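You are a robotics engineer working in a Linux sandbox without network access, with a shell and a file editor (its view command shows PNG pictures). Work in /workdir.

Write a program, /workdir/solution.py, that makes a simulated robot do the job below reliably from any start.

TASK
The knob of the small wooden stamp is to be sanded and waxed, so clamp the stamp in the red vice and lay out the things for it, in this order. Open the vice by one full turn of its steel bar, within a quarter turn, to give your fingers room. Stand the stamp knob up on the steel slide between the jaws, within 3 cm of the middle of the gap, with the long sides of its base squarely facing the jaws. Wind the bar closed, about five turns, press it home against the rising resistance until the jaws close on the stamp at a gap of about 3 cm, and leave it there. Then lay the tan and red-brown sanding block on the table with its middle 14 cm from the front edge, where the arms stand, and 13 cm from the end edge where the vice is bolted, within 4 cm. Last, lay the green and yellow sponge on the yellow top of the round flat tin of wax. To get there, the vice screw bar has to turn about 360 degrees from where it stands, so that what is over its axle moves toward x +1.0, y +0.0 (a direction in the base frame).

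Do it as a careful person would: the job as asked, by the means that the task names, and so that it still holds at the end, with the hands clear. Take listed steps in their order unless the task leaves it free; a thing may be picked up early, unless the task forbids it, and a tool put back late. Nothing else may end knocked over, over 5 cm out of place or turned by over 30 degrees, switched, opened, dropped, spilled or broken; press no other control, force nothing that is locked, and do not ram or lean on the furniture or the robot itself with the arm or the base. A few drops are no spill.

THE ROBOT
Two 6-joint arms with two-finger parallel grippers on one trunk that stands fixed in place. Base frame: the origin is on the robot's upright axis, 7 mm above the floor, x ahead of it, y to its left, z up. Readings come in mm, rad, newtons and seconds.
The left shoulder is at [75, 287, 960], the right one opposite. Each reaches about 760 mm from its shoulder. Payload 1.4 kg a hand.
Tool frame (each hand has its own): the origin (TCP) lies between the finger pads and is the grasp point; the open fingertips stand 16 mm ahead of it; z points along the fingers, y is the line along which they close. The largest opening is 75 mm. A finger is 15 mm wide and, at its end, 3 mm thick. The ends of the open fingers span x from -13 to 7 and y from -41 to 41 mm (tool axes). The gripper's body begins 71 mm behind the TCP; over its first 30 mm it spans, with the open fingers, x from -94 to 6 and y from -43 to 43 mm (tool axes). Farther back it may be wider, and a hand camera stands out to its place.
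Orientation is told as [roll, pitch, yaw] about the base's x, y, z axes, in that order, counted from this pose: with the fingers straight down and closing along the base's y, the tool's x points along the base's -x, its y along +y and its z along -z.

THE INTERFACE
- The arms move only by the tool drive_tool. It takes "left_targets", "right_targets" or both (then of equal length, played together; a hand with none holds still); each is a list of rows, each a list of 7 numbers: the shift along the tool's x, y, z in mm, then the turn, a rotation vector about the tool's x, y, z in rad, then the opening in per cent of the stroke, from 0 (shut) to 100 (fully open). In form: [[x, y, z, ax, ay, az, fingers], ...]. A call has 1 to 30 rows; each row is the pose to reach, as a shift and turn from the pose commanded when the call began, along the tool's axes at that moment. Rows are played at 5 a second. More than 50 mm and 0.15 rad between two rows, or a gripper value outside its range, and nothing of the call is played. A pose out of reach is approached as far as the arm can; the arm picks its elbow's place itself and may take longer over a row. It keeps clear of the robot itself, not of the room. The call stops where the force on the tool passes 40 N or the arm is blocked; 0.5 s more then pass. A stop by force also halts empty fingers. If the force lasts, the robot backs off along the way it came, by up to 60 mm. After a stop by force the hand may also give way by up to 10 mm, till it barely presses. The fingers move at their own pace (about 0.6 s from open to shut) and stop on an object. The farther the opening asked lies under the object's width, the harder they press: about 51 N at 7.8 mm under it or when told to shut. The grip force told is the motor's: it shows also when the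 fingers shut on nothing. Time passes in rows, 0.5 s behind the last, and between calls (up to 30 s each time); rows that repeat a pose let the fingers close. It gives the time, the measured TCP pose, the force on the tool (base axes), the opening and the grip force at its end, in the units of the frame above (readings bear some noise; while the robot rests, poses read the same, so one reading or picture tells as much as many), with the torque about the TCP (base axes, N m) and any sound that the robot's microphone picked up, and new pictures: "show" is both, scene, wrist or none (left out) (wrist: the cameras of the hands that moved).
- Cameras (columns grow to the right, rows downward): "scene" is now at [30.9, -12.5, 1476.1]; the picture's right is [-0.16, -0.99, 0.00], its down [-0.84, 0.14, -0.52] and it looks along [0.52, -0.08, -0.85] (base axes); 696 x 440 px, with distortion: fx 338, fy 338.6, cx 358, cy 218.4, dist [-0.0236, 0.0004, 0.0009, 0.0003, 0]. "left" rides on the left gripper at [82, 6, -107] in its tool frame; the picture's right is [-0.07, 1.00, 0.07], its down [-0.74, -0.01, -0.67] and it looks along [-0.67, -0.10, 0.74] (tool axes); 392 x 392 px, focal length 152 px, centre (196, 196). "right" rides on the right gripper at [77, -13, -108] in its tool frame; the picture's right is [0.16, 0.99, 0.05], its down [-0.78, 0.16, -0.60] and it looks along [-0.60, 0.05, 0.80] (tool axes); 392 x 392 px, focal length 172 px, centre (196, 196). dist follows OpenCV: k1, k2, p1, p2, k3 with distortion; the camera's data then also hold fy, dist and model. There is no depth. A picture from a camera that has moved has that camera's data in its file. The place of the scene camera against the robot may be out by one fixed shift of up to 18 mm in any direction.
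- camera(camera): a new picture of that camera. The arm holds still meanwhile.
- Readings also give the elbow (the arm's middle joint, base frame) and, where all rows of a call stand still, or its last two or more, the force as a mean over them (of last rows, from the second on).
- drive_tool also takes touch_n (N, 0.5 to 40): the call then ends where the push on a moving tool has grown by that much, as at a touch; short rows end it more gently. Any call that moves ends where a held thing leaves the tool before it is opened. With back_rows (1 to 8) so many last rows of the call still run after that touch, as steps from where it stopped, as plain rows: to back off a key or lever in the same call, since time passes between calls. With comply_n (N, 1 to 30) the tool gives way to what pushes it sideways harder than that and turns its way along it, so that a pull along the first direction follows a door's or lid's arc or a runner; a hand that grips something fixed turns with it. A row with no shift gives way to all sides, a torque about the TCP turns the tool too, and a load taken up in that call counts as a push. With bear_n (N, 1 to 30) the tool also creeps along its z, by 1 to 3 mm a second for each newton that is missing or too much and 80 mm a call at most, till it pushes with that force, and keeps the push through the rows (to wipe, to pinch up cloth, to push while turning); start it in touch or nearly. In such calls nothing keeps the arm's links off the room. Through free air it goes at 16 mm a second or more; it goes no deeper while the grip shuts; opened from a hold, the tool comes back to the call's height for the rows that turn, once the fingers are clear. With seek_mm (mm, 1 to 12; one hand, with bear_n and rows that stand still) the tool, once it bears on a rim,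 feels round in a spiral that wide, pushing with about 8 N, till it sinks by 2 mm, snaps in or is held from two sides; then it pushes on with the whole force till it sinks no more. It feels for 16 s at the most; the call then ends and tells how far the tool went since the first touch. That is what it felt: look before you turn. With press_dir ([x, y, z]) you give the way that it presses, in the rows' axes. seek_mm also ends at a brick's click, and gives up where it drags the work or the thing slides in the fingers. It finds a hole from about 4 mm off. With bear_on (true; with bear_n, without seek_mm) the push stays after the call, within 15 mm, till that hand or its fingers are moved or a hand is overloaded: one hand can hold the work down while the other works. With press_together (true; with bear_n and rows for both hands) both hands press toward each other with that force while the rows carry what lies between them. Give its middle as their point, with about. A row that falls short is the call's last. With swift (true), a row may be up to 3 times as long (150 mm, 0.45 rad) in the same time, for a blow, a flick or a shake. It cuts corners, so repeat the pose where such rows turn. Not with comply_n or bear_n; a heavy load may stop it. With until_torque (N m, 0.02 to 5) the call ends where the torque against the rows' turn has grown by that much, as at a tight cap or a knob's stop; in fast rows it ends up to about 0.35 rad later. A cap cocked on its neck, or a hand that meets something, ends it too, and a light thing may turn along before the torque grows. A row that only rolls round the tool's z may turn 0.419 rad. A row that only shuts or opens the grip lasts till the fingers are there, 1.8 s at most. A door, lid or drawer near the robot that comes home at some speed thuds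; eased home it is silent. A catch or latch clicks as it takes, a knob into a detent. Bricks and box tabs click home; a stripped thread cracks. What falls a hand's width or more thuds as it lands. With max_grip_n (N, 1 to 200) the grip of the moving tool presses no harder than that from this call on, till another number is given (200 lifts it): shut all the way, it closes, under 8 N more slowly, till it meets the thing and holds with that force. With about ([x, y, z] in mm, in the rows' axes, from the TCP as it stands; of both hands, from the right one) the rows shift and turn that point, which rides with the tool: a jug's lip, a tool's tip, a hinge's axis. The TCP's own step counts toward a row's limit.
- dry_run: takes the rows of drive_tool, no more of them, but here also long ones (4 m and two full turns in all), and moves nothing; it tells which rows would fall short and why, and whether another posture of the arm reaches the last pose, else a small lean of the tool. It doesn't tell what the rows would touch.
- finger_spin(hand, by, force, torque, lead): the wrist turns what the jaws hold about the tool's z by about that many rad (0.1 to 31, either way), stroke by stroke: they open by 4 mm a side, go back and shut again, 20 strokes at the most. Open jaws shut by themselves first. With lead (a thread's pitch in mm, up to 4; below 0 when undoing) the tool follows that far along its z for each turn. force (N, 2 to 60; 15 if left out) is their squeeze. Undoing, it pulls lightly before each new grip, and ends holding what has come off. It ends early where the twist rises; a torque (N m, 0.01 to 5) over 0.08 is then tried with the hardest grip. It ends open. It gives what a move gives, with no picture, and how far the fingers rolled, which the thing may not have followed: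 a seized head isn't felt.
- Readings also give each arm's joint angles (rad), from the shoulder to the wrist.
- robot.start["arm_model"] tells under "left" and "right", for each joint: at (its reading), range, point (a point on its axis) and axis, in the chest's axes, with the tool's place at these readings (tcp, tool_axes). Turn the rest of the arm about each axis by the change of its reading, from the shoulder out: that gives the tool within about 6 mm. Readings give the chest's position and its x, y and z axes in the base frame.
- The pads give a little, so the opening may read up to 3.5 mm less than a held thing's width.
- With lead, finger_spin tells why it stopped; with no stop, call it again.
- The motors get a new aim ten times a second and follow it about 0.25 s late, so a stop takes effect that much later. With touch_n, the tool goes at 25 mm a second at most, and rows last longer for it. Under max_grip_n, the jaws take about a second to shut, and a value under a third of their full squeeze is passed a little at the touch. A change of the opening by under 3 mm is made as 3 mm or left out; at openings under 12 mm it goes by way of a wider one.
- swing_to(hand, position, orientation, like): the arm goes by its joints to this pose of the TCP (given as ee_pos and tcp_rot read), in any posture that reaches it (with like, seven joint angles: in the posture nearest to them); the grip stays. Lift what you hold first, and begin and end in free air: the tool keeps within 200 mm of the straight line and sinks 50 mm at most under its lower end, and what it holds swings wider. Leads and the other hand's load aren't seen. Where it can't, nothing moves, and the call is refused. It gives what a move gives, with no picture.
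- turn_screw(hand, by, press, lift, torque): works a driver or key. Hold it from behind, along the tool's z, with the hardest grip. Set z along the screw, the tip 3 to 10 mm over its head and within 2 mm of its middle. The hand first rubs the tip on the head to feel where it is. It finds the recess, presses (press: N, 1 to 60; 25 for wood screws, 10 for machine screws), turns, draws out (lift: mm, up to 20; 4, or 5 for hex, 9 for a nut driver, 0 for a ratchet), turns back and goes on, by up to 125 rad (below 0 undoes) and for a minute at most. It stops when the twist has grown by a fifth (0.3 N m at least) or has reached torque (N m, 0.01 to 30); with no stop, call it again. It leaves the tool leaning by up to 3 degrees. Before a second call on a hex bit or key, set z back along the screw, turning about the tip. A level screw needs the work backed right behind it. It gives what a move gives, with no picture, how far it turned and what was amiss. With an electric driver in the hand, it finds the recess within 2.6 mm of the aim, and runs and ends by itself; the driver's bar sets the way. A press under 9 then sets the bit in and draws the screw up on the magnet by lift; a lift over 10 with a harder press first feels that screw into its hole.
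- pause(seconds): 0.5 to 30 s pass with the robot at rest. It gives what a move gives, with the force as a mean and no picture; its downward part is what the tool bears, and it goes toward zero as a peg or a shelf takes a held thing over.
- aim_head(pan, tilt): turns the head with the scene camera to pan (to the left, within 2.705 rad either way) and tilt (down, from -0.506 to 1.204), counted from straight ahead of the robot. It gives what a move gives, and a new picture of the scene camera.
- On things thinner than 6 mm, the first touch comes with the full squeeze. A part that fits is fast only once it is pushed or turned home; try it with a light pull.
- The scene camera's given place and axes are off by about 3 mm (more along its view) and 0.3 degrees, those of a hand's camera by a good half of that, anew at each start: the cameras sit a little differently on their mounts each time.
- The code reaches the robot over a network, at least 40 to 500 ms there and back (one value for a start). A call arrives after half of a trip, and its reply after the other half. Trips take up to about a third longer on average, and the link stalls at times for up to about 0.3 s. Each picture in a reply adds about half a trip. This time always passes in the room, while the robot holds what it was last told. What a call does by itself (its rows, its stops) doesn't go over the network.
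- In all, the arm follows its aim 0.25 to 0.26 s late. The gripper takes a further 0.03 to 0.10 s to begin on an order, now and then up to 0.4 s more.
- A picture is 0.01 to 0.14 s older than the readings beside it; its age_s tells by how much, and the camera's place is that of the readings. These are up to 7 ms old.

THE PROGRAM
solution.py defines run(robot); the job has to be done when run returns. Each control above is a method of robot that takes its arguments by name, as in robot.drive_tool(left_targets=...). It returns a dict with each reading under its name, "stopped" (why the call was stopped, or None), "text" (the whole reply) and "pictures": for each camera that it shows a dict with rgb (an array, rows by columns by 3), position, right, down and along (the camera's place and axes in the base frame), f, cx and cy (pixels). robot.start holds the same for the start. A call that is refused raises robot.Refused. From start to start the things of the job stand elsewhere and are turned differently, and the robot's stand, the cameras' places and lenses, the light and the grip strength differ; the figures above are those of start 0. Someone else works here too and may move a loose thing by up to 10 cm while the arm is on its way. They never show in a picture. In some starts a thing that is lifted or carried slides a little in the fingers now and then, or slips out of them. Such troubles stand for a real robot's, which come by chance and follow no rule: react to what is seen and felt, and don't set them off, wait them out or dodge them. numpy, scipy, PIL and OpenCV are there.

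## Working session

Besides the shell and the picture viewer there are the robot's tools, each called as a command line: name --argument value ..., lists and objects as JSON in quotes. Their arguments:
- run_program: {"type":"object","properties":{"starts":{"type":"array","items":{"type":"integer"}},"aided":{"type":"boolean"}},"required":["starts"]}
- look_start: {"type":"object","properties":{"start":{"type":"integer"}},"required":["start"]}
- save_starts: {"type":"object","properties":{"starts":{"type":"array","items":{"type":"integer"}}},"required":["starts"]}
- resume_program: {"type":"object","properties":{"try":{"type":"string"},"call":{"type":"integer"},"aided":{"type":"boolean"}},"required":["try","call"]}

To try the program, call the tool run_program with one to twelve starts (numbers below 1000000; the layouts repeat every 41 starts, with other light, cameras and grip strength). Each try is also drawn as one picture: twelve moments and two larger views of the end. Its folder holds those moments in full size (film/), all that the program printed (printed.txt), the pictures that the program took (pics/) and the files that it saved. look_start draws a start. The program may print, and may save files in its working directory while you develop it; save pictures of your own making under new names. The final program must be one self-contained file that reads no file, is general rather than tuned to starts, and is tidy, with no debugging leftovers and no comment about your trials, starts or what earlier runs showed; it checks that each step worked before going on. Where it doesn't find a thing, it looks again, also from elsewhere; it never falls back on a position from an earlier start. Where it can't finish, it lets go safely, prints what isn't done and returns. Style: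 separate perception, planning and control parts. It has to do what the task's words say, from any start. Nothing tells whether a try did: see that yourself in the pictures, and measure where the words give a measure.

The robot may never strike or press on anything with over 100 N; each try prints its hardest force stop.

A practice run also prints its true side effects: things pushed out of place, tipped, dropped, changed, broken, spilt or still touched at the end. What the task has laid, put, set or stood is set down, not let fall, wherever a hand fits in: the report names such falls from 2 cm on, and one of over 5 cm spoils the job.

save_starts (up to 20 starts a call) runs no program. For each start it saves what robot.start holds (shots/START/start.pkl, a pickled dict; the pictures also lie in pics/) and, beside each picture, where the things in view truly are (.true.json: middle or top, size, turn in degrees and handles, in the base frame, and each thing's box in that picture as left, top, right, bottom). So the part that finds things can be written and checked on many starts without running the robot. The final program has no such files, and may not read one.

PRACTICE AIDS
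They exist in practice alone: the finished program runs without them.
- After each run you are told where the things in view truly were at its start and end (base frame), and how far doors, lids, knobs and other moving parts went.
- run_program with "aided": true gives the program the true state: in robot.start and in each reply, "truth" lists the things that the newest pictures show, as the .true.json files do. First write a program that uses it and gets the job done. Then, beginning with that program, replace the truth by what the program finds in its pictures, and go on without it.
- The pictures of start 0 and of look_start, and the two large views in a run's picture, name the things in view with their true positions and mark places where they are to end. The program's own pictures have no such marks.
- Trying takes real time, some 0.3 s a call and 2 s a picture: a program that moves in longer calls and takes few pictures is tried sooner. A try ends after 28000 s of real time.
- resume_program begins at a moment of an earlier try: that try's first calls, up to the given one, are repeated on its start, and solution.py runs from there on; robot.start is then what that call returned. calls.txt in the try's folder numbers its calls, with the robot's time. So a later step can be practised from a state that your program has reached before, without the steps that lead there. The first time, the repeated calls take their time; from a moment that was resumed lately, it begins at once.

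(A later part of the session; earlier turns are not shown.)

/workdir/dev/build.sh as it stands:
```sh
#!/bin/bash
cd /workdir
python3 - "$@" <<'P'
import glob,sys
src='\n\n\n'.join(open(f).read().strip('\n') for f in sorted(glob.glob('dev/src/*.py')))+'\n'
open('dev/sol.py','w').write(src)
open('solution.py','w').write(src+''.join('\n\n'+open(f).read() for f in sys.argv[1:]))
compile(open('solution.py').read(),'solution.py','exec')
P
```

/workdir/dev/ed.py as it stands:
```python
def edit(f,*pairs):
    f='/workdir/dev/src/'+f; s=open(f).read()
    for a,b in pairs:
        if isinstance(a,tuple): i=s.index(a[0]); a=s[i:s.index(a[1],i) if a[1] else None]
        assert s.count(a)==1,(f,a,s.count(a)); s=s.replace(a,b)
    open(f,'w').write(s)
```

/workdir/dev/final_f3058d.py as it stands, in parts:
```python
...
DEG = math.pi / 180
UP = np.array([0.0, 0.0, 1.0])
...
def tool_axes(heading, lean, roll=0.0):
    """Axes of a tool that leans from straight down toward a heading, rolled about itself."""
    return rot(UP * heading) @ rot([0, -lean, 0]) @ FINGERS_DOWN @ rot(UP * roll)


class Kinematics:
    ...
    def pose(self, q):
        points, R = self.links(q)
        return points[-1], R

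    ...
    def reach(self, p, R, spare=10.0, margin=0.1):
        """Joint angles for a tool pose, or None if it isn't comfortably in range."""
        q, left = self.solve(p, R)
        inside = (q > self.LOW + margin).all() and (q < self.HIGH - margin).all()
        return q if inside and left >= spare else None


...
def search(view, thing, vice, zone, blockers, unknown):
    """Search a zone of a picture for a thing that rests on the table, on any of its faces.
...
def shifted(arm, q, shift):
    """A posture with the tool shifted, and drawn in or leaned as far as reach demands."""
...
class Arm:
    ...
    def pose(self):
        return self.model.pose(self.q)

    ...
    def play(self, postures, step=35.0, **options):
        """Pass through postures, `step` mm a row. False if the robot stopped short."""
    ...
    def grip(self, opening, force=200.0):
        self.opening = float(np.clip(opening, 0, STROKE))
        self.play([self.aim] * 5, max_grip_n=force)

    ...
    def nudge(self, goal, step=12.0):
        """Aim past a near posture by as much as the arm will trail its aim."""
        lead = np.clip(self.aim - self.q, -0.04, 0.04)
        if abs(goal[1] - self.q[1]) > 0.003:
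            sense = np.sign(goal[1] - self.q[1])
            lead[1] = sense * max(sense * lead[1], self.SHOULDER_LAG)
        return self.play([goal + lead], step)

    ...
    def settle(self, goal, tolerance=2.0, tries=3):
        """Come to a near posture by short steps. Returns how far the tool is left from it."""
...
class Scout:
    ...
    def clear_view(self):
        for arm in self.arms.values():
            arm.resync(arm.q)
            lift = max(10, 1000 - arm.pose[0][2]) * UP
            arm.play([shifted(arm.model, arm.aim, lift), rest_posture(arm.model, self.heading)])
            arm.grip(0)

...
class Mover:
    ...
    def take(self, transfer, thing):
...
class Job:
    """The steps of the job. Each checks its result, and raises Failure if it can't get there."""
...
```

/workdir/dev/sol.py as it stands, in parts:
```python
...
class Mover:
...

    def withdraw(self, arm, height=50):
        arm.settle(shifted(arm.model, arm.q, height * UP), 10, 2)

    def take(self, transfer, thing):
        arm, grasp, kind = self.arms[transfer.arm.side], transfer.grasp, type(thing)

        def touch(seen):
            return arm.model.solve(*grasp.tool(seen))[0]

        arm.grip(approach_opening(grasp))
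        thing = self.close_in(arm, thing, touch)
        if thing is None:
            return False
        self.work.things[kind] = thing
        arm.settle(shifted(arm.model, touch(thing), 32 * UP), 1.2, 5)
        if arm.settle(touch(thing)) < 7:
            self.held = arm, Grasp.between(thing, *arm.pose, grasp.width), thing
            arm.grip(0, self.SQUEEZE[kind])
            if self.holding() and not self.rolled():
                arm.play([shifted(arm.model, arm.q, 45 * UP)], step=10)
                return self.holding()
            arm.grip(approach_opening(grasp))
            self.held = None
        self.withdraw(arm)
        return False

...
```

View /workdir/pics/m.png

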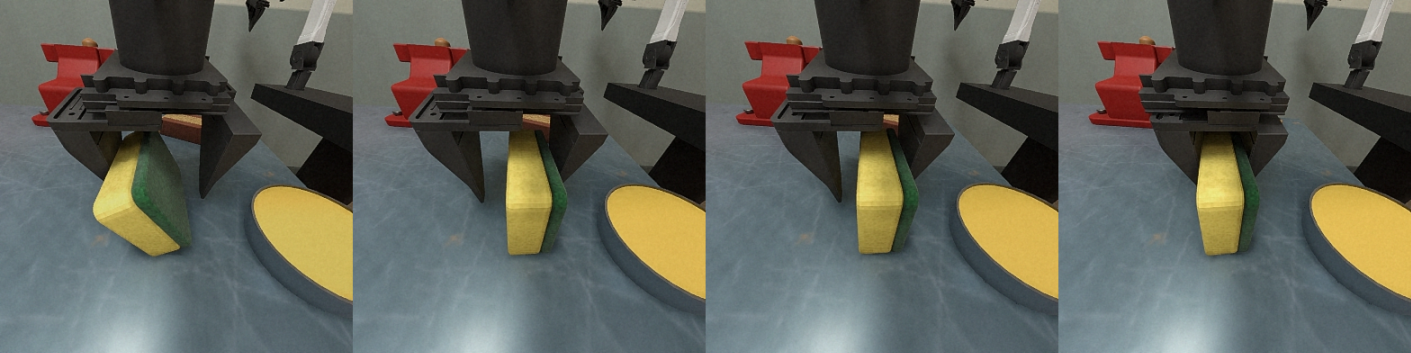

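```bash
cd /workdir; dev/build.sh dev/dbg.py; cat > dev/t50.py <<'E'
# horizontal wobble while descending in take(), radial / tangential
import glob,re,pickle,numpy as np
np.set_printoptions(suppress=True,precision=1,linewidth=200)
out=[]
for d in sorted(glob.glob('runs/03[16]_*')):
    L=[l for l in open(d+'/trace.txt')]; seq=[]
    for l in L:
        w=l.split()[2]
        if w.endswith('settle<take'): seq.append((w[0],np.array(re.search(r'\[(.*?)\]',l)[1].split(),float),re.search(r'dq (\[.*?\])',l)[1]))
        elif seq:
            if seq[-1][1][2]<35:
                z=seq[-1][1][2]; i=max(k for k,s in enumerate(seq) if s[1][2]>z+27)
                out.append(np.r_[seq[i+1][1]-seq[i][1],seq[i+2][1]-seq[i][1],seq[-1][1]-seq[i][1]])
            seq=[]
out=np.array(out); print(len(out),out.mean(0),out.std(0),np.abs(out).max(0),sep='\n')
E
python3 dev/t50.py
```

```text
50
[  0.6  -0.1 -14.8  -0.5  -0.1 -32.8  -0.   -0.1 -32.8]
[1.9 1.2 2.9 1.2 0.8 3.  1.2 0.8 1.7]
[ 5.9  2.8 21.5  3.9  2.6 42.1  5.1  3.1 38.6]
```

run_program --starts '[286]' --aided true

```text
start 286: the program ran to its end; ended at 754 s after 533 calls; force stops 0; side effects: none; picture: runs/041_start286/film.png
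truly, at the start (base frame, mm): vice screw bar middle [627.0, -276.0, 875.0], turned to 3400.0 degrees (shut 0.0, open 200.0); grade stamp middle [506.0, 136.0, 867.0], turned 90.0 degrees; vice jaw middle [630.0, -198.0, 901.0], slid to 59.4 (shut 0.0, open 84.0); sanding block middle [690.0, 109.0, 844.0], turned -165.0 degrees; right front corner of the table top [394.0, 101.0, 827.0], turned -92.0 degrees; scouring sponge middle [419.0, 267.0, 844.0]; tin of table wax middle [348.0, 134.0, 838.0], turned -92.0 degrees; moisture meter middle [598.0, 376.0, 841.0], turned -59.0 degrees
truly, at the end (base frame, mm): vice screw bar middle [628.0, -245.0, 875.0], turned to 1631.7 degrees (shut 0.0, open 200.0); grade stamp middle [629.0, -152.0, 933.0], turned -3.0 degrees; vice jaw middle [631.0, -167.0, 901.0], slid to 28.5 (shut 0.0, open 84.0); sanding block middle [385.0, -8.0, 844.0], turned 166.0 degrees; scouring sponge middle [351.0, 133.0, 866.0]; tin of table wax middle [348.0, 134.0, 838.0], turned -92.0 degrees
truly, parts that move: vice screw bar turns from 0 (shut) to 200 (open) degrees: 3400 at the start, 1631.7 to 3753.5 on the way, 1631.7 at the end; vice jaw slides from 0 (shut) to 84 (open) mm: 59.4 at the start, 28.5 to 65.6 on the way, 28.5 at the end; sander switch turns from -22 (shut) to 22 (open) degrees: -22 at the start, -22 to -22 on the way, -22 at the end; moisture meter power key slides from 0 (shut) to 2 (open) mm: -0 at the start, -0 to -0 on the way, -0 at the end; sanding disc turns from 0 (shut) to 360 (open) degrees: 0 at the start, 0 to 0 on the way, 0 at the end
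The job is done.
```

```bash
cd /workdir && cp dev/final_f3058d.py solution.py; grep -E "wound|ready|SET stamp|conf stamp" runs/041*/dbg.txt; grep -E "^#4(2[6-9]|[34][0-9]|50) " runs/041*/trace.txt | cut -c1-170
```

```text
#34 ready n11 scale 1.047 gap 56.7 bar -20 [-372.   -8.] [-6.8 -2.5 -1.2]
#97 wound 358 gap 62.6 Fmed 1.8 [ 2.3 -0.5  1.9  2.1  1.9  1.9]
#104  conf stamp q0.95 m121 w0.88 [-129  262    1] y-89 t0 err[2 2 1] -1 t0
#108  conf stamp q0.70 m96 w0.85 [-129  262    1] y-88 t0 err[1 2 1] 0 t0
#142 SET stamp True [ -5 -47  57] y0 t8 err[-2  2 -6] 1 t0 off [ 0.2  0.1 -6.9]
#145  conf stamp q0.93 m116 w0.58 [ -5 -45  62] y-0 t0 err[-2 -2 -1] 1 t0
#461 wound 2131 gap 27.1 Fmed 1.5 [0.9 1.1 2.6 4.1 6.9 7.8]
#464  conf stamp q0.86 m97 w0.66 [-2 -9 62] y-3 t5 err[ 1 -2 -2] -2 t6
#426 r push_round<stroke<wind [ -52.9 -106.3   90.4] aim [-11.    5.6   4.7] dq [  3 -20  20  10  44  -3] w 0.0 F [-3.1 -0.5  0.7] sp 174
#427 r push_round<stroke<wind [ -61.1 -106.8   81.7] aim [-11.2   6.4  -1.5] dq [ 4 -3 19  4 44  4] w 0.0 F [-2.7  0.1  0.6] sp 184
#428 r push_round<stroke<wind [ -71.3 -102.1   76.8] aim [ -7.3   3.1 -12.5] dq [ 2 21 10 18 17 -3] w 0.0 F [-1.4  0.2 -1.3] sp 190
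#429 r push_round<stroke<wind [ -75.2 -102.    56.7] aim [ -6.2   2.8 -11.4] dq [  2  19   6  20  12 -10] w 0.0 F [-1.1  0.3 -1.5] sp 191
#430 r push_round<stroke<wind [ -74.6 -102.1   38.4] aim [ -4.1   2.4 -12.4] dq [ 3 24 -1 21  4 -8] w 0.0 F [-0.4  0.7 -1.9] sp 188
#431 r push_round<stroke<wind [ -68.2 -101.1   21. ] aim [ -2.6   1.4 -13.1] dq [  3  24   1  14 -11  -4] w 0.0 F [ 0.5  0.8 -1.8] sp 177
#432 r push_round<stroke<wind [ -57.  -101.9    5.9] aim [ -1.3   1.2 -13.3] dq [  4  21   2  17 -23  -2] w 0.0 F [ 1.2  1.  -2.1] sp 163
#433 r push_round<stroke<wind [ -41.9 -101.8   -5.8] aim [  0.3   0.6 -12.2] dq [  4  20  -1  16 -28   3] w 0.0 F [ 1.5  1.  -2. ] sp 146
#434 r push_round<stroke<wind [ -24.  -101.6  -12.1] aim [ 2.9 -0.4 -8.3] dq [  3  15  -9  15 -27   2] w 0.0 F [ 1.6  0.9 -1.7] sp 127
#435 r stroke<wind<close_vice [ -37.3 -149.4  -12.5] aim [ 1.  -2.9  5.7] dq [ -6 -13  -4  12   8 -12] w 0.0 F [-1.1 -1.1 -0.1] sp 130
#437 r stroke<wind<close_vice [ -40.3 -149.1  -12.1] aim [-0.1 -0.9  7.2] dq [ -2 -18   8  -4   6  -4] w 0.0 F [-0.4 -0.6  0.7] sp 132
#438 r nudge<settle<stroke [ -40.1 -150.1   -5.2] aim [-0.5 -0.7  7.5] dq [ -2 -17   9 -10   8   1] w 0.0 F [-0.4 -0.6  1.2] sp 133
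#439 r nudge<settle<stroke [ -41.2 -135.6   -5.3] aim [1.2 1.7 7.4] dq [  4 -21   9  -2  -6   0] w 0.0 F [0.6 0.5 0.4] sp 137
#440 r nudge<settle<stroke [ -39.7 -114.8   -4.3] aim [ 1.2 -0.   6.4] dq [  1 -14   5  -7  -1   5] w 0.0 F [ 0.2 -0.   0.7] sp 141
#441 r nudge<settle<stroke [ -41.3 -100.6   -6.1] aim [-1.8  1.4 -5.5] dq [ 2 13  1 -9 -2  6] w 0.0 F [0.4 0.5 0.1] sp 145
#442 r push_round<stroke<wind [ -24.7 -100.8  -12.8] aim [ 0.9  2.2 -4. ] dq [ 5 13 -7 -7 -8  7] w 0.0 F [ 1.   1.1 -0.1] sp 126
#443 r push_round<stroke<wind [  -8.2 -100.7  -13.1] aim [ 4.4  2.9 -2.5] dq [  8  12 -15  -4 -20   7] w 0.0 F [ 2.   1.8 -0.4] sp 108
#444 r push_round<stroke<wind [  10.6 -100.4   -8.4] aim [ 4.5  3.4 -1.5] dq [  9   7 -13   3 -23   2] w 0.0 F [ 2.1  1.8 -0.8] sp 92
#445 r push_round<stroke<wind [  18.9 -100.3   -3.6] aim [4.1 4.5 2.3] dq [ 10   4 -16  -4 -12   3] w 0.0 F [ 1.7  1.8 -0.1] sp 85
#446 r stroke<wind<close_vice [   8.7 -150.    -7.7] aim [-1.8 -0.1 -1.2] dq [-1  1  6 -6  5 -2] w 0.0 F [-0.3 -0.2  0.3] sp 85
#448 r stroke<wind<close_vice [ -11.6 -150.9  116.9] aim [ 0.9  1.5 -3.2] dq [ 3 10 -8  9  0  1] w 0.0 F [ 0.1  0.6 -0.7] sp 114
#449 r nudge<settle<stroke [  -9.3 -133.6  117.7] aim [-0.   1.4  6.5] dq [  3 -16   6  -6  -5   4] w 0.0 F [0.6 0.3 0.6] sp 116
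#450 r nudge<settle<stroke [ -10.3 -117.3  113.6] aim [-0.1  2.2  7.5] dq [  4 -14   4 -12  -1   7] w 0.0 F [0.6 0.5 1. ] sp 122
```

```bash
cd /workdir && cat > dev/e14.py <<'E'
def run(robot):
    s=robot.start
    print(s['right_ee_pos'],s['right_wrist_force'])
    for t in robot.camera(camera='scene')['truth']:
        if 'stamp' in t['name']: print({k:t[k] for k in ('centre','tilt','yaw','foot_top_z')})
E
cp dev/e14.py solution.py
```

```text
(no output)
```

resume_program --try "039_start286" --call 447 --aided true

```text
start 286: the program ran to its end; ended at 594 s after 1 calls; force stops 0; side effects: vice screw is still touched; picture: runs/042_start286/film.png
truly, at the start (base frame, mm): vice screw bar middle [627.0, -276.0, 875.0], turned to 3400.0 degrees (shut 0.0, open 200.0); grade stamp middle [506.0, 136.0, 867.0], turned 90.0 degrees; vice jaw middle [630.0, -198.0, 901.0], slid to 59.4 (shut 0.0, open 84.0); sanding block middle [690.0, 109.0, 844.0], turned -165.0 degrees; right front corner of the table top [394.0, 101.0, 827.0], turned -92.0 degrees; scouring sponge middle [419.0, 267.0, 844.0]; tin of table wax middle [348.0, 134.0, 838.0], turned -92.0 degrees; moisture meter middle [598.0, 376.0, 841.0], turned -59.0 degrees
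truly, at the end (base frame, mm): vice screw bar middle [628.0, -245.0, 875.0], turned to 1611.7 degrees (shut 0.0, open 200.0); grade stamp middle [629.0, -151.0, 935.0], turned -2.0 degrees; vice jaw middle [631.0, -167.0, 901.0], slid to 28.2 (shut 0.0, open 84.0); sanding block middle [690.0, 109.0, 844.0], turned -165.0 degrees; right front corner of the table top [394.0, 101.0, 827.0], turned -92.0 degrees; scouring sponge middle [419.0, 267.0, 844.0]; tin of table wax middle [348.0, 134.0, 838.0], turned -92.0 degrees; disc sander cord middle [938.0, -18.0, 854.0]; disc sander plug middle [967.0, -66.0, 970.0], turned -92.0 degrees
truly, parts that move: vice screw bar turns from 0 (shut) to 200 (open) degrees: 3400 at the start, 1611.7 to 3754.9 on the way, 1611.7 at the end; vice jaw slides from 0 (shut) to 84 (open) mm: 59.4 at the start, 28.2 to 65.6 on the way, 28.2 at the end; sander switch turns from -22 (shut) to 22 (open) degrees: -22 at the start, -22 to -22 on the way, -22 at the end; sanding disc turns from 0 (shut) to 360 (open) degrees: 0 at the start, 0 to 0 on the way, 0 at the end
[557.7, -239.5, 880.5] [-3.0, 0.0, 7.8]
{'centre': [629.0, -151.0, 935.0], 'tilt': 9, 'yaw': -2.0, 'foot_top_z': [893.0, 977.0]}
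```

resume_program --try "039_start286" --call 448 --aided true

```text
start 286: the program ran to its end; ended at 595 s after 1 calls; force stops 0; side effects: vice screw is still touched; picture: runs/043_start286/film.png
truly, at the start (base frame, mm): vice screw bar middle [627.0, -276.0, 875.0], turned to 3400.0 degrees (shut 0.0, open 200.0); grade stamp middle [506.0, 136.0, 867.0], turned 90.0 degrees; vice jaw middle [630.0, -198.0, 901.0], slid to 59.4 (shut 0.0, open 84.0); sanding block middle [690.0, 109.0, 844.0], turned -165.0 degrees; right front corner of the table top [394.0, 101.0, 827.0], turned -92.0 degrees; scouring sponge middle [419.0, 267.0, 844.0]; tin of table wax middle [348.0, 134.0, 838.0], turned -92.0 degrees; moisture meter middle [598.0, 376.0, 841.0], turned -59.0 degrees
truly, at the end (base frame, mm): vice screw bar middle [628.0, -245.0, 875.0], turned to 1607.0 degrees (shut 0.0, open 200.0); grade stamp middle [629.0, -151.0, 935.0], turned -2.0 degrees; vice jaw middle [631.0, -167.0, 901.0], slid to 28.1 (shut 0.0, open 84.0); sanding block middle [690.0, 109.0, 844.0], turned -165.0 degrees; right front corner of the table top [394.0, 101.0, 827.0], turned -92.0 degrees; scouring sponge middle [419.0, 267.0, 844.0]; tin of table wax middle [348.0, 134.0, 838.0], turned -92.0 degrees; disc sander cord middle [938.0, -18.0, 854.0]; disc sander plug middle [967.0, -66.0, 970.0], turned -92.0 degrees
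truly, parts that move: vice screw bar turns from 0 (shut) to 200 (open) degrees: 3400 at the start, 1607 to 3400 on the way, 1607 at the end; vice jaw slides from 0 (shut) to 84 (open) mm: 59.4 at the start, 28.1 to 59.4 on the way, 28.1 at the end
[558.6, -239.3, 876.8] [-0.1, -0.8, 5.4]
{'centre': [629.0, -150.0, 935.0], 'tilt': 9, 'yaw': -2.0, 'foot_top_z': [893.0, 977.0]}
```

resume_program --try "039_start286" --call 449 --aided true

```text
start 286: the program ran to its end; ended at 596 s after 1 calls; force stops 0; side effects: the hand isn't clear of vice screw; picture: runs/044_start286/film.png
truly, at the start (base frame, mm): vice screw bar middle [627.0, -276.0, 875.0], turned to 3400.0 degrees (shut 0.0, open 200.0); grade stamp middle [506.0, 136.0, 867.0], turned 90.0 degrees; vice jaw middle [630.0, -198.0, 901.0], slid to 59.4 (shut 0.0, open 84.0); sanding block middle [690.0, 109.0, 844.0], turned -165.0 degrees; right front corner of the table top [394.0, 101.0, 827.0], turned -92.0 degrees; scouring sponge middle [419.0, 267.0, 844.0]; tin of table wax middle [348.0, 134.0, 838.0], turned -92.0 degrees; moisture meter middle [598.0, 376.0, 841.0], turned -59.0 degrees
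truly, at the end (base frame, mm): vice screw bar middle [628.0, -245.0, 875.0], turned to 1602.8 degrees (shut 0.0, open 200.0); grade stamp middle [629.0, -150.0, 935.0], turned -2.0 degrees; vice jaw middle [631.0, -166.0, 901.0], slid to 28.0 (shut 0.0, open 84.0); sanding block middle [690.0, 109.0, 844.0], turned -165.0 degrees; right front corner of the table top [394.0, 101.0, 827.0], turned -92.0 degrees; scouring sponge middle [419.0, 267.0, 844.0]; tin of table wax middle [348.0, 134.0, 838.0], turned -92.0 degrees; disc sander cord middle [938.0, -18.0, 854.0]; disc sander plug middle [967.0, -66.0, 970.0], turned -92.0 degrees
truly, parts that move: vice screw bar turns from 0 (shut) to 200 (open) degrees: 3400 at the start, 1602.8 to 3400 on the way, 1602.8 at the end; vice jaw slides from 0 (shut) to 84 (open) mm: 59.4 at the start, 28 to 59.4 on the way, 28 at the end
[559.2, -239.3, 872.5] [-0.8, -0.7, 7.7]
{'centre': [629.0, -150.0, 935.0], 'tilt': 9, 'yaw': -2.0, 'foot_top_z': [893.0, 977.0]}
```

```bash
cd /workdir && cp dev/final_f3058d.py solution.py
```

```text
(no output)
```

```bash
cd /workdir; cat > dev/e15.py <<'E'
def run(robot):
    np.set_printoptions(suppress=True,precision=1,linewidth=200)
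    job=Job(robot); job.scout.clear_view(); arm=job.arms['left']; m=arm.model; rng=np.random.default_rng(1); arm.grip(75)
    seqs={'old':(32,(16,0)),'n9':(44,(35,26,17,0)),'n6':(42,(36,30,24,18,12,0)),'n4':(36,(32,28,24,20,16,0)),'t24':(32,(-25,20,15,0))}; res={k:[] for k in seqs}
    for i in range(14):
        while True:
            p=np.array([rng.uniform(440,570),rng.uniform(230,380),835]); R=tool_axes(rng.uniform(-1.6,1.6),10*DEG); q=m.reach(p,R,40)
            if q is not None: break
        for k,(h,hs) in seqs.items():
            arm.play([shifted(m,q,95*UP+np.r_[rng.normal(0,4,2),0])]); arm.settle(shifted(m,q,40*UP+np.r_[rng.normal(0,1.5,2),0]),3)
            arm.settle(shifted(m,q,h*UP),1.2,5); tr=[arm.pose[0]-p]
            for x in hs:
                arm.nudge(shifted(m,q,x*UP)) if x>=0 else arm.settle(shifted(m,q,-x*UP),1.2,3)
                tr.append(arm.pose[0]-p)
            tr=np.array(tr)[::-1]
            res[k].append([[np.interp(z,tr[:,2],tr[:,a]) for a in (0,1)] for z in (24,21,16)])
    for k,r in res.items():
        r=np.array(r); print(k,'rms',np.sqrt((r**2).mean(0)).ravel(),'max',np.abs(r).max(0).ravel())
E
dev/build.sh dev/e15.py
```

```text
(no output)
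```

run_program --starts '[246,248]' --aided true

```text
start 246: the program ran to its end; ended at 797 s after 869 calls; force stops 0; side effects: none; picture: runs/045_start246/film.png
truly, at the start (base frame, mm): vice screw bar middle [629.0, -172.0, 773.0], turned to 3400.0 degrees (shut 0.0, open 200.0); grade stamp middle [474.0, 54.0, 765.0], turned -44.0 degrees; vice jaw middle [627.0, -101.0, 795.0], slid to 53.5 (shut 0.0, open 76.0); sanding block middle [598.0, 148.0, 743.0], turned 102.0 degrees; right front corner of the table top [397.0, 153.0, 729.0], turned -88.0 degrees; scouring sponge middle [482.0, 204.0, 745.0]; tin of table wax middle [319.0, 289.0, 739.0], turned -86.0 degrees
truly, at the end (base frame, mm): vice screw bar middle [629.0, -172.0, 773.0], turned to 3400.0 degrees (shut 0.0, open 200.0); grade stamp middle [474.0, 54.0, 765.0], turned -44.0 degrees; vice jaw middle [627.0, -101.0, 795.0], slid to 53.5 (shut 0.0, open 76.0); sanding block middle [598.0, 148.0, 743.0], turned 102.0 degrees; right front corner of the table top [397.0, 153.0, 729.0], turned -88.0 degrees; scouring sponge middle [482.0, 204.0, 745.0]; tin of table wax middle [319.0, 289.0, 739.0], turned -86.0 degrees; moisture meter middle [625.0, 355.0, 741.0], turned -98.0 degrees; blue-stained slat middle [768.0, 543.0, 776.0], turned 5.0 degrees; sound slat middle [758.0, 575.0, 739.0], turned -4.0 degrees; grubby slat middle [747.0, 617.0, 776.0], turned 8.0 degrees; sound slat middle [650.0, 709.0, 758.0], turned -102.0 degrees; sander switch middle [825.0, 185.0, 783.0], turned to -22.0 degrees (shut -22.0, open 22.0); sanding disc middle [893.0, 348.0, 876.0], turned to 0.0 degrees (shut 0.0, open 360.0); sound slat middle [774.0, 670.0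, 739.0], turned 2.0 degrees; slat with a ragged end middle [773.0, 694.0, 776.0], turned -172.0 degrees
truly, parts that move: vice screw bar turns from 0 (shut) to 200 (open) degrees: 3400 at the start, 3400 to 3400 on the way, 3400 at the end; vice jaw slides from 0 (shut) to 76 (open) mm: 53.5 at the start, 53.5 to 53.5 on the way, 53.5 at the end; moisture meter power key slides from 0 (shut) to 1 (open) mm: -0 at the start, -0 to -0 on the way, -0 at the end; sander switch turns from -22 (shut) to 22 (open) degrees: -22 at the start, -22 to -22 on the way, -22 at the end; sanding disc turns from 0 (shut) to 360 (open) degrees: 0 at the start, 0 to 0 on the way, 0 at the end
old rms [1.1 0.5 1.4 0.6 1.3 0.7] max [3.4 0.9 3.9 1.3 3.  1.6]
n9 rms [1.2 0.6 0.8 0.6 0.8 0.6] max [2.4 1.5 1.7 1.1 1.5 1. ]
n6 rms [1.  0.5 1.  0.5 0.9 0.6] max [2.7 0.9 2.8 0.9 2.6 1.1]
n4 rms [0.8 0.6 1.3 0.5 1.2 0.2] max [1.3 1.4 2.3 1.1 3.  0.5]
t24 rms [0.7 0.3 0.6 0.5 0.7 0.4] max [1.8 0.7 1.6 1.  1.7 0.7]

start 248: the program ran to its end; ended at 825 s after 887 calls; force stops 0; side effects: none; picture: runs/045_start248/film.png
truly, at the start (base frame, mm): vice screw bar middle [636.0, -279.0, 771.0], turned to 3400.0 degrees (shut 0.0, open 200.0); grade stamp middle [514.0, -14.0, 764.0], turned -163.0 degrees; vice jaw middle [639.0, -208.0, 794.0], slid to 53.6 (shut 0.0, open 76.0); sanding block middle [733.0, 88.0, 741.0], turned 160.0 degrees; right front corner of the table top [426.0, 61.0, 728.0], turned -92.0 degrees; scouring sponge middle [544.0, 149.0, 743.0]; tin of table wax middle [398.0, 140.0, 738.0], turned -11.0 degrees
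truly, at the end (base frame, mm): vice screw bar middle [636.0, -279.0, 771.0], turned to 3400.0 degrees (shut 0.0, open 200.0); grade stamp middle [514.0, -14.0, 764.0], turned -163.0 degrees; vice jaw middle [639.0, -208.0, 794.0], slid to 53.6 (shut 0.0, open 76.0); sanding block middle [733.0, 88.0, 741.0], turned 160.0 degrees; right front corner of the table top [426.0, 61.0, 728.0], turned -92.0 degrees; scouring sponge middle [544.0, 149.0, 743.0]; tin of table wax middle [398.0, 140.0, 738.0], turned -11.0 degrees; moisture meter power key middle [619.0, 304.0, 751.0], slid to -0.0 (shut 0.0, open 1.0); moisture meter middle [614.0, 275.0, 740.0], turned -101.0 degrees; sound slat middle [663.0, 602.0, 756.0], turned -118.0 degrees; blue-stained slat middle [822.0, 426.0, 766.0], turned 1.0 degrees; grubby slat middle [806.0, 501.0, 775.0], turned 4.0 degrees; sound slat middle [814.0, 459.0, 737.0], turned -8.0 degrees; sound slat middle [769.0, 627.0, 737.0], turned 0.0 degrees; sound slat middle [837.0, 552.0, 737.0], turned -2.0 degrees; slat with a ragged end middle [837.0, 576.0, 775.0], turned -176.0 degrees
truly, parts that move: vice screw bar turns from 0 (shut) to 200 (open) degrees: 3400 at the start, 3400 to 3400 on the way, 3400 at the end; vice jaw slides from 0 (shut) to 76 (open) mm: 53.6 at the start, 53.6 to 53.6 on the way, 53.6 at the end; sanding disc turns from 0 (shut) to 360 (open) degrees: 0 at the start, 0 to 0 on the way, 0 at the end; sander switch turns from -22 (shut) to 22 (open) degrees: -22 at the start, -22 to -22 on the way, -22 at the end; moisture meter power key slides from 0 (shut) to 1 (open) mm: -0 at the start, -0 to -0 on the way, -0 at the end
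old rms [0.7 0.4 0.8 0.4 0.9 0.6] max [1.5 0.8 1.8 1.1 1.9 1.5]
n9 rms [1.  0.7 0.8 0.6 0.6 0.5] max [1.7 1.3 1.8 1.4 1.2 1.1]
n6 rms [0.8 0.3 0.7 0.4 0.5 0.3] max [1.4 0.7 1.4 0.9 0.8 0.5]
n4 rms [1.1 0.5 0.9 0.4 1.1 0.3] max [2.1 1.  1.4 0.7 2.6 0.6]
t24 rms [0.7 0.4 1.1 0.4 0.7 0.5] max [1.4 0.7 2.2 0.7 1.6 1.2]
```

```bash
cd /workdir && cp dev/final_f3058d.py solution.py
```

```text
(no output)
```

```bash
cd /workdir && python3 - <<'E'
import sys; sys.path.insert(0,'dev')
from ed import edit
edit('74_mover.py',('''    def withdraw(self, arm, height=50):''','''    def descend(self, arm, q):
        """Come straight down to a posture, in even steps so that the fingers don't sway."""
        arm.settle(shifted(arm.model, q, 44 * UP), 1.2, 5)
        for height in (35, 26, 17):
            arm.nudge(shifted(arm.model, q, height * UP))
        return arm.settle(q) < 7

    def withdraw(self, arm, height=50):'''),
('''        arm.settle(shifted(arm.model, touch(thing), 32 * UP), 1.2, 5)
        if arm.settle(touch(thing)) < 7:
''','''        if self.descend(arm, touch(thing)):
'''))
E
dev/build.sh && cmp solution.py dev/sol.py && awk 'length>100{print FNR}' solution.py; md5sum solution.py
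```

```text
7558ee66f7fcccecef74a6652bf604d7  solution.py
```

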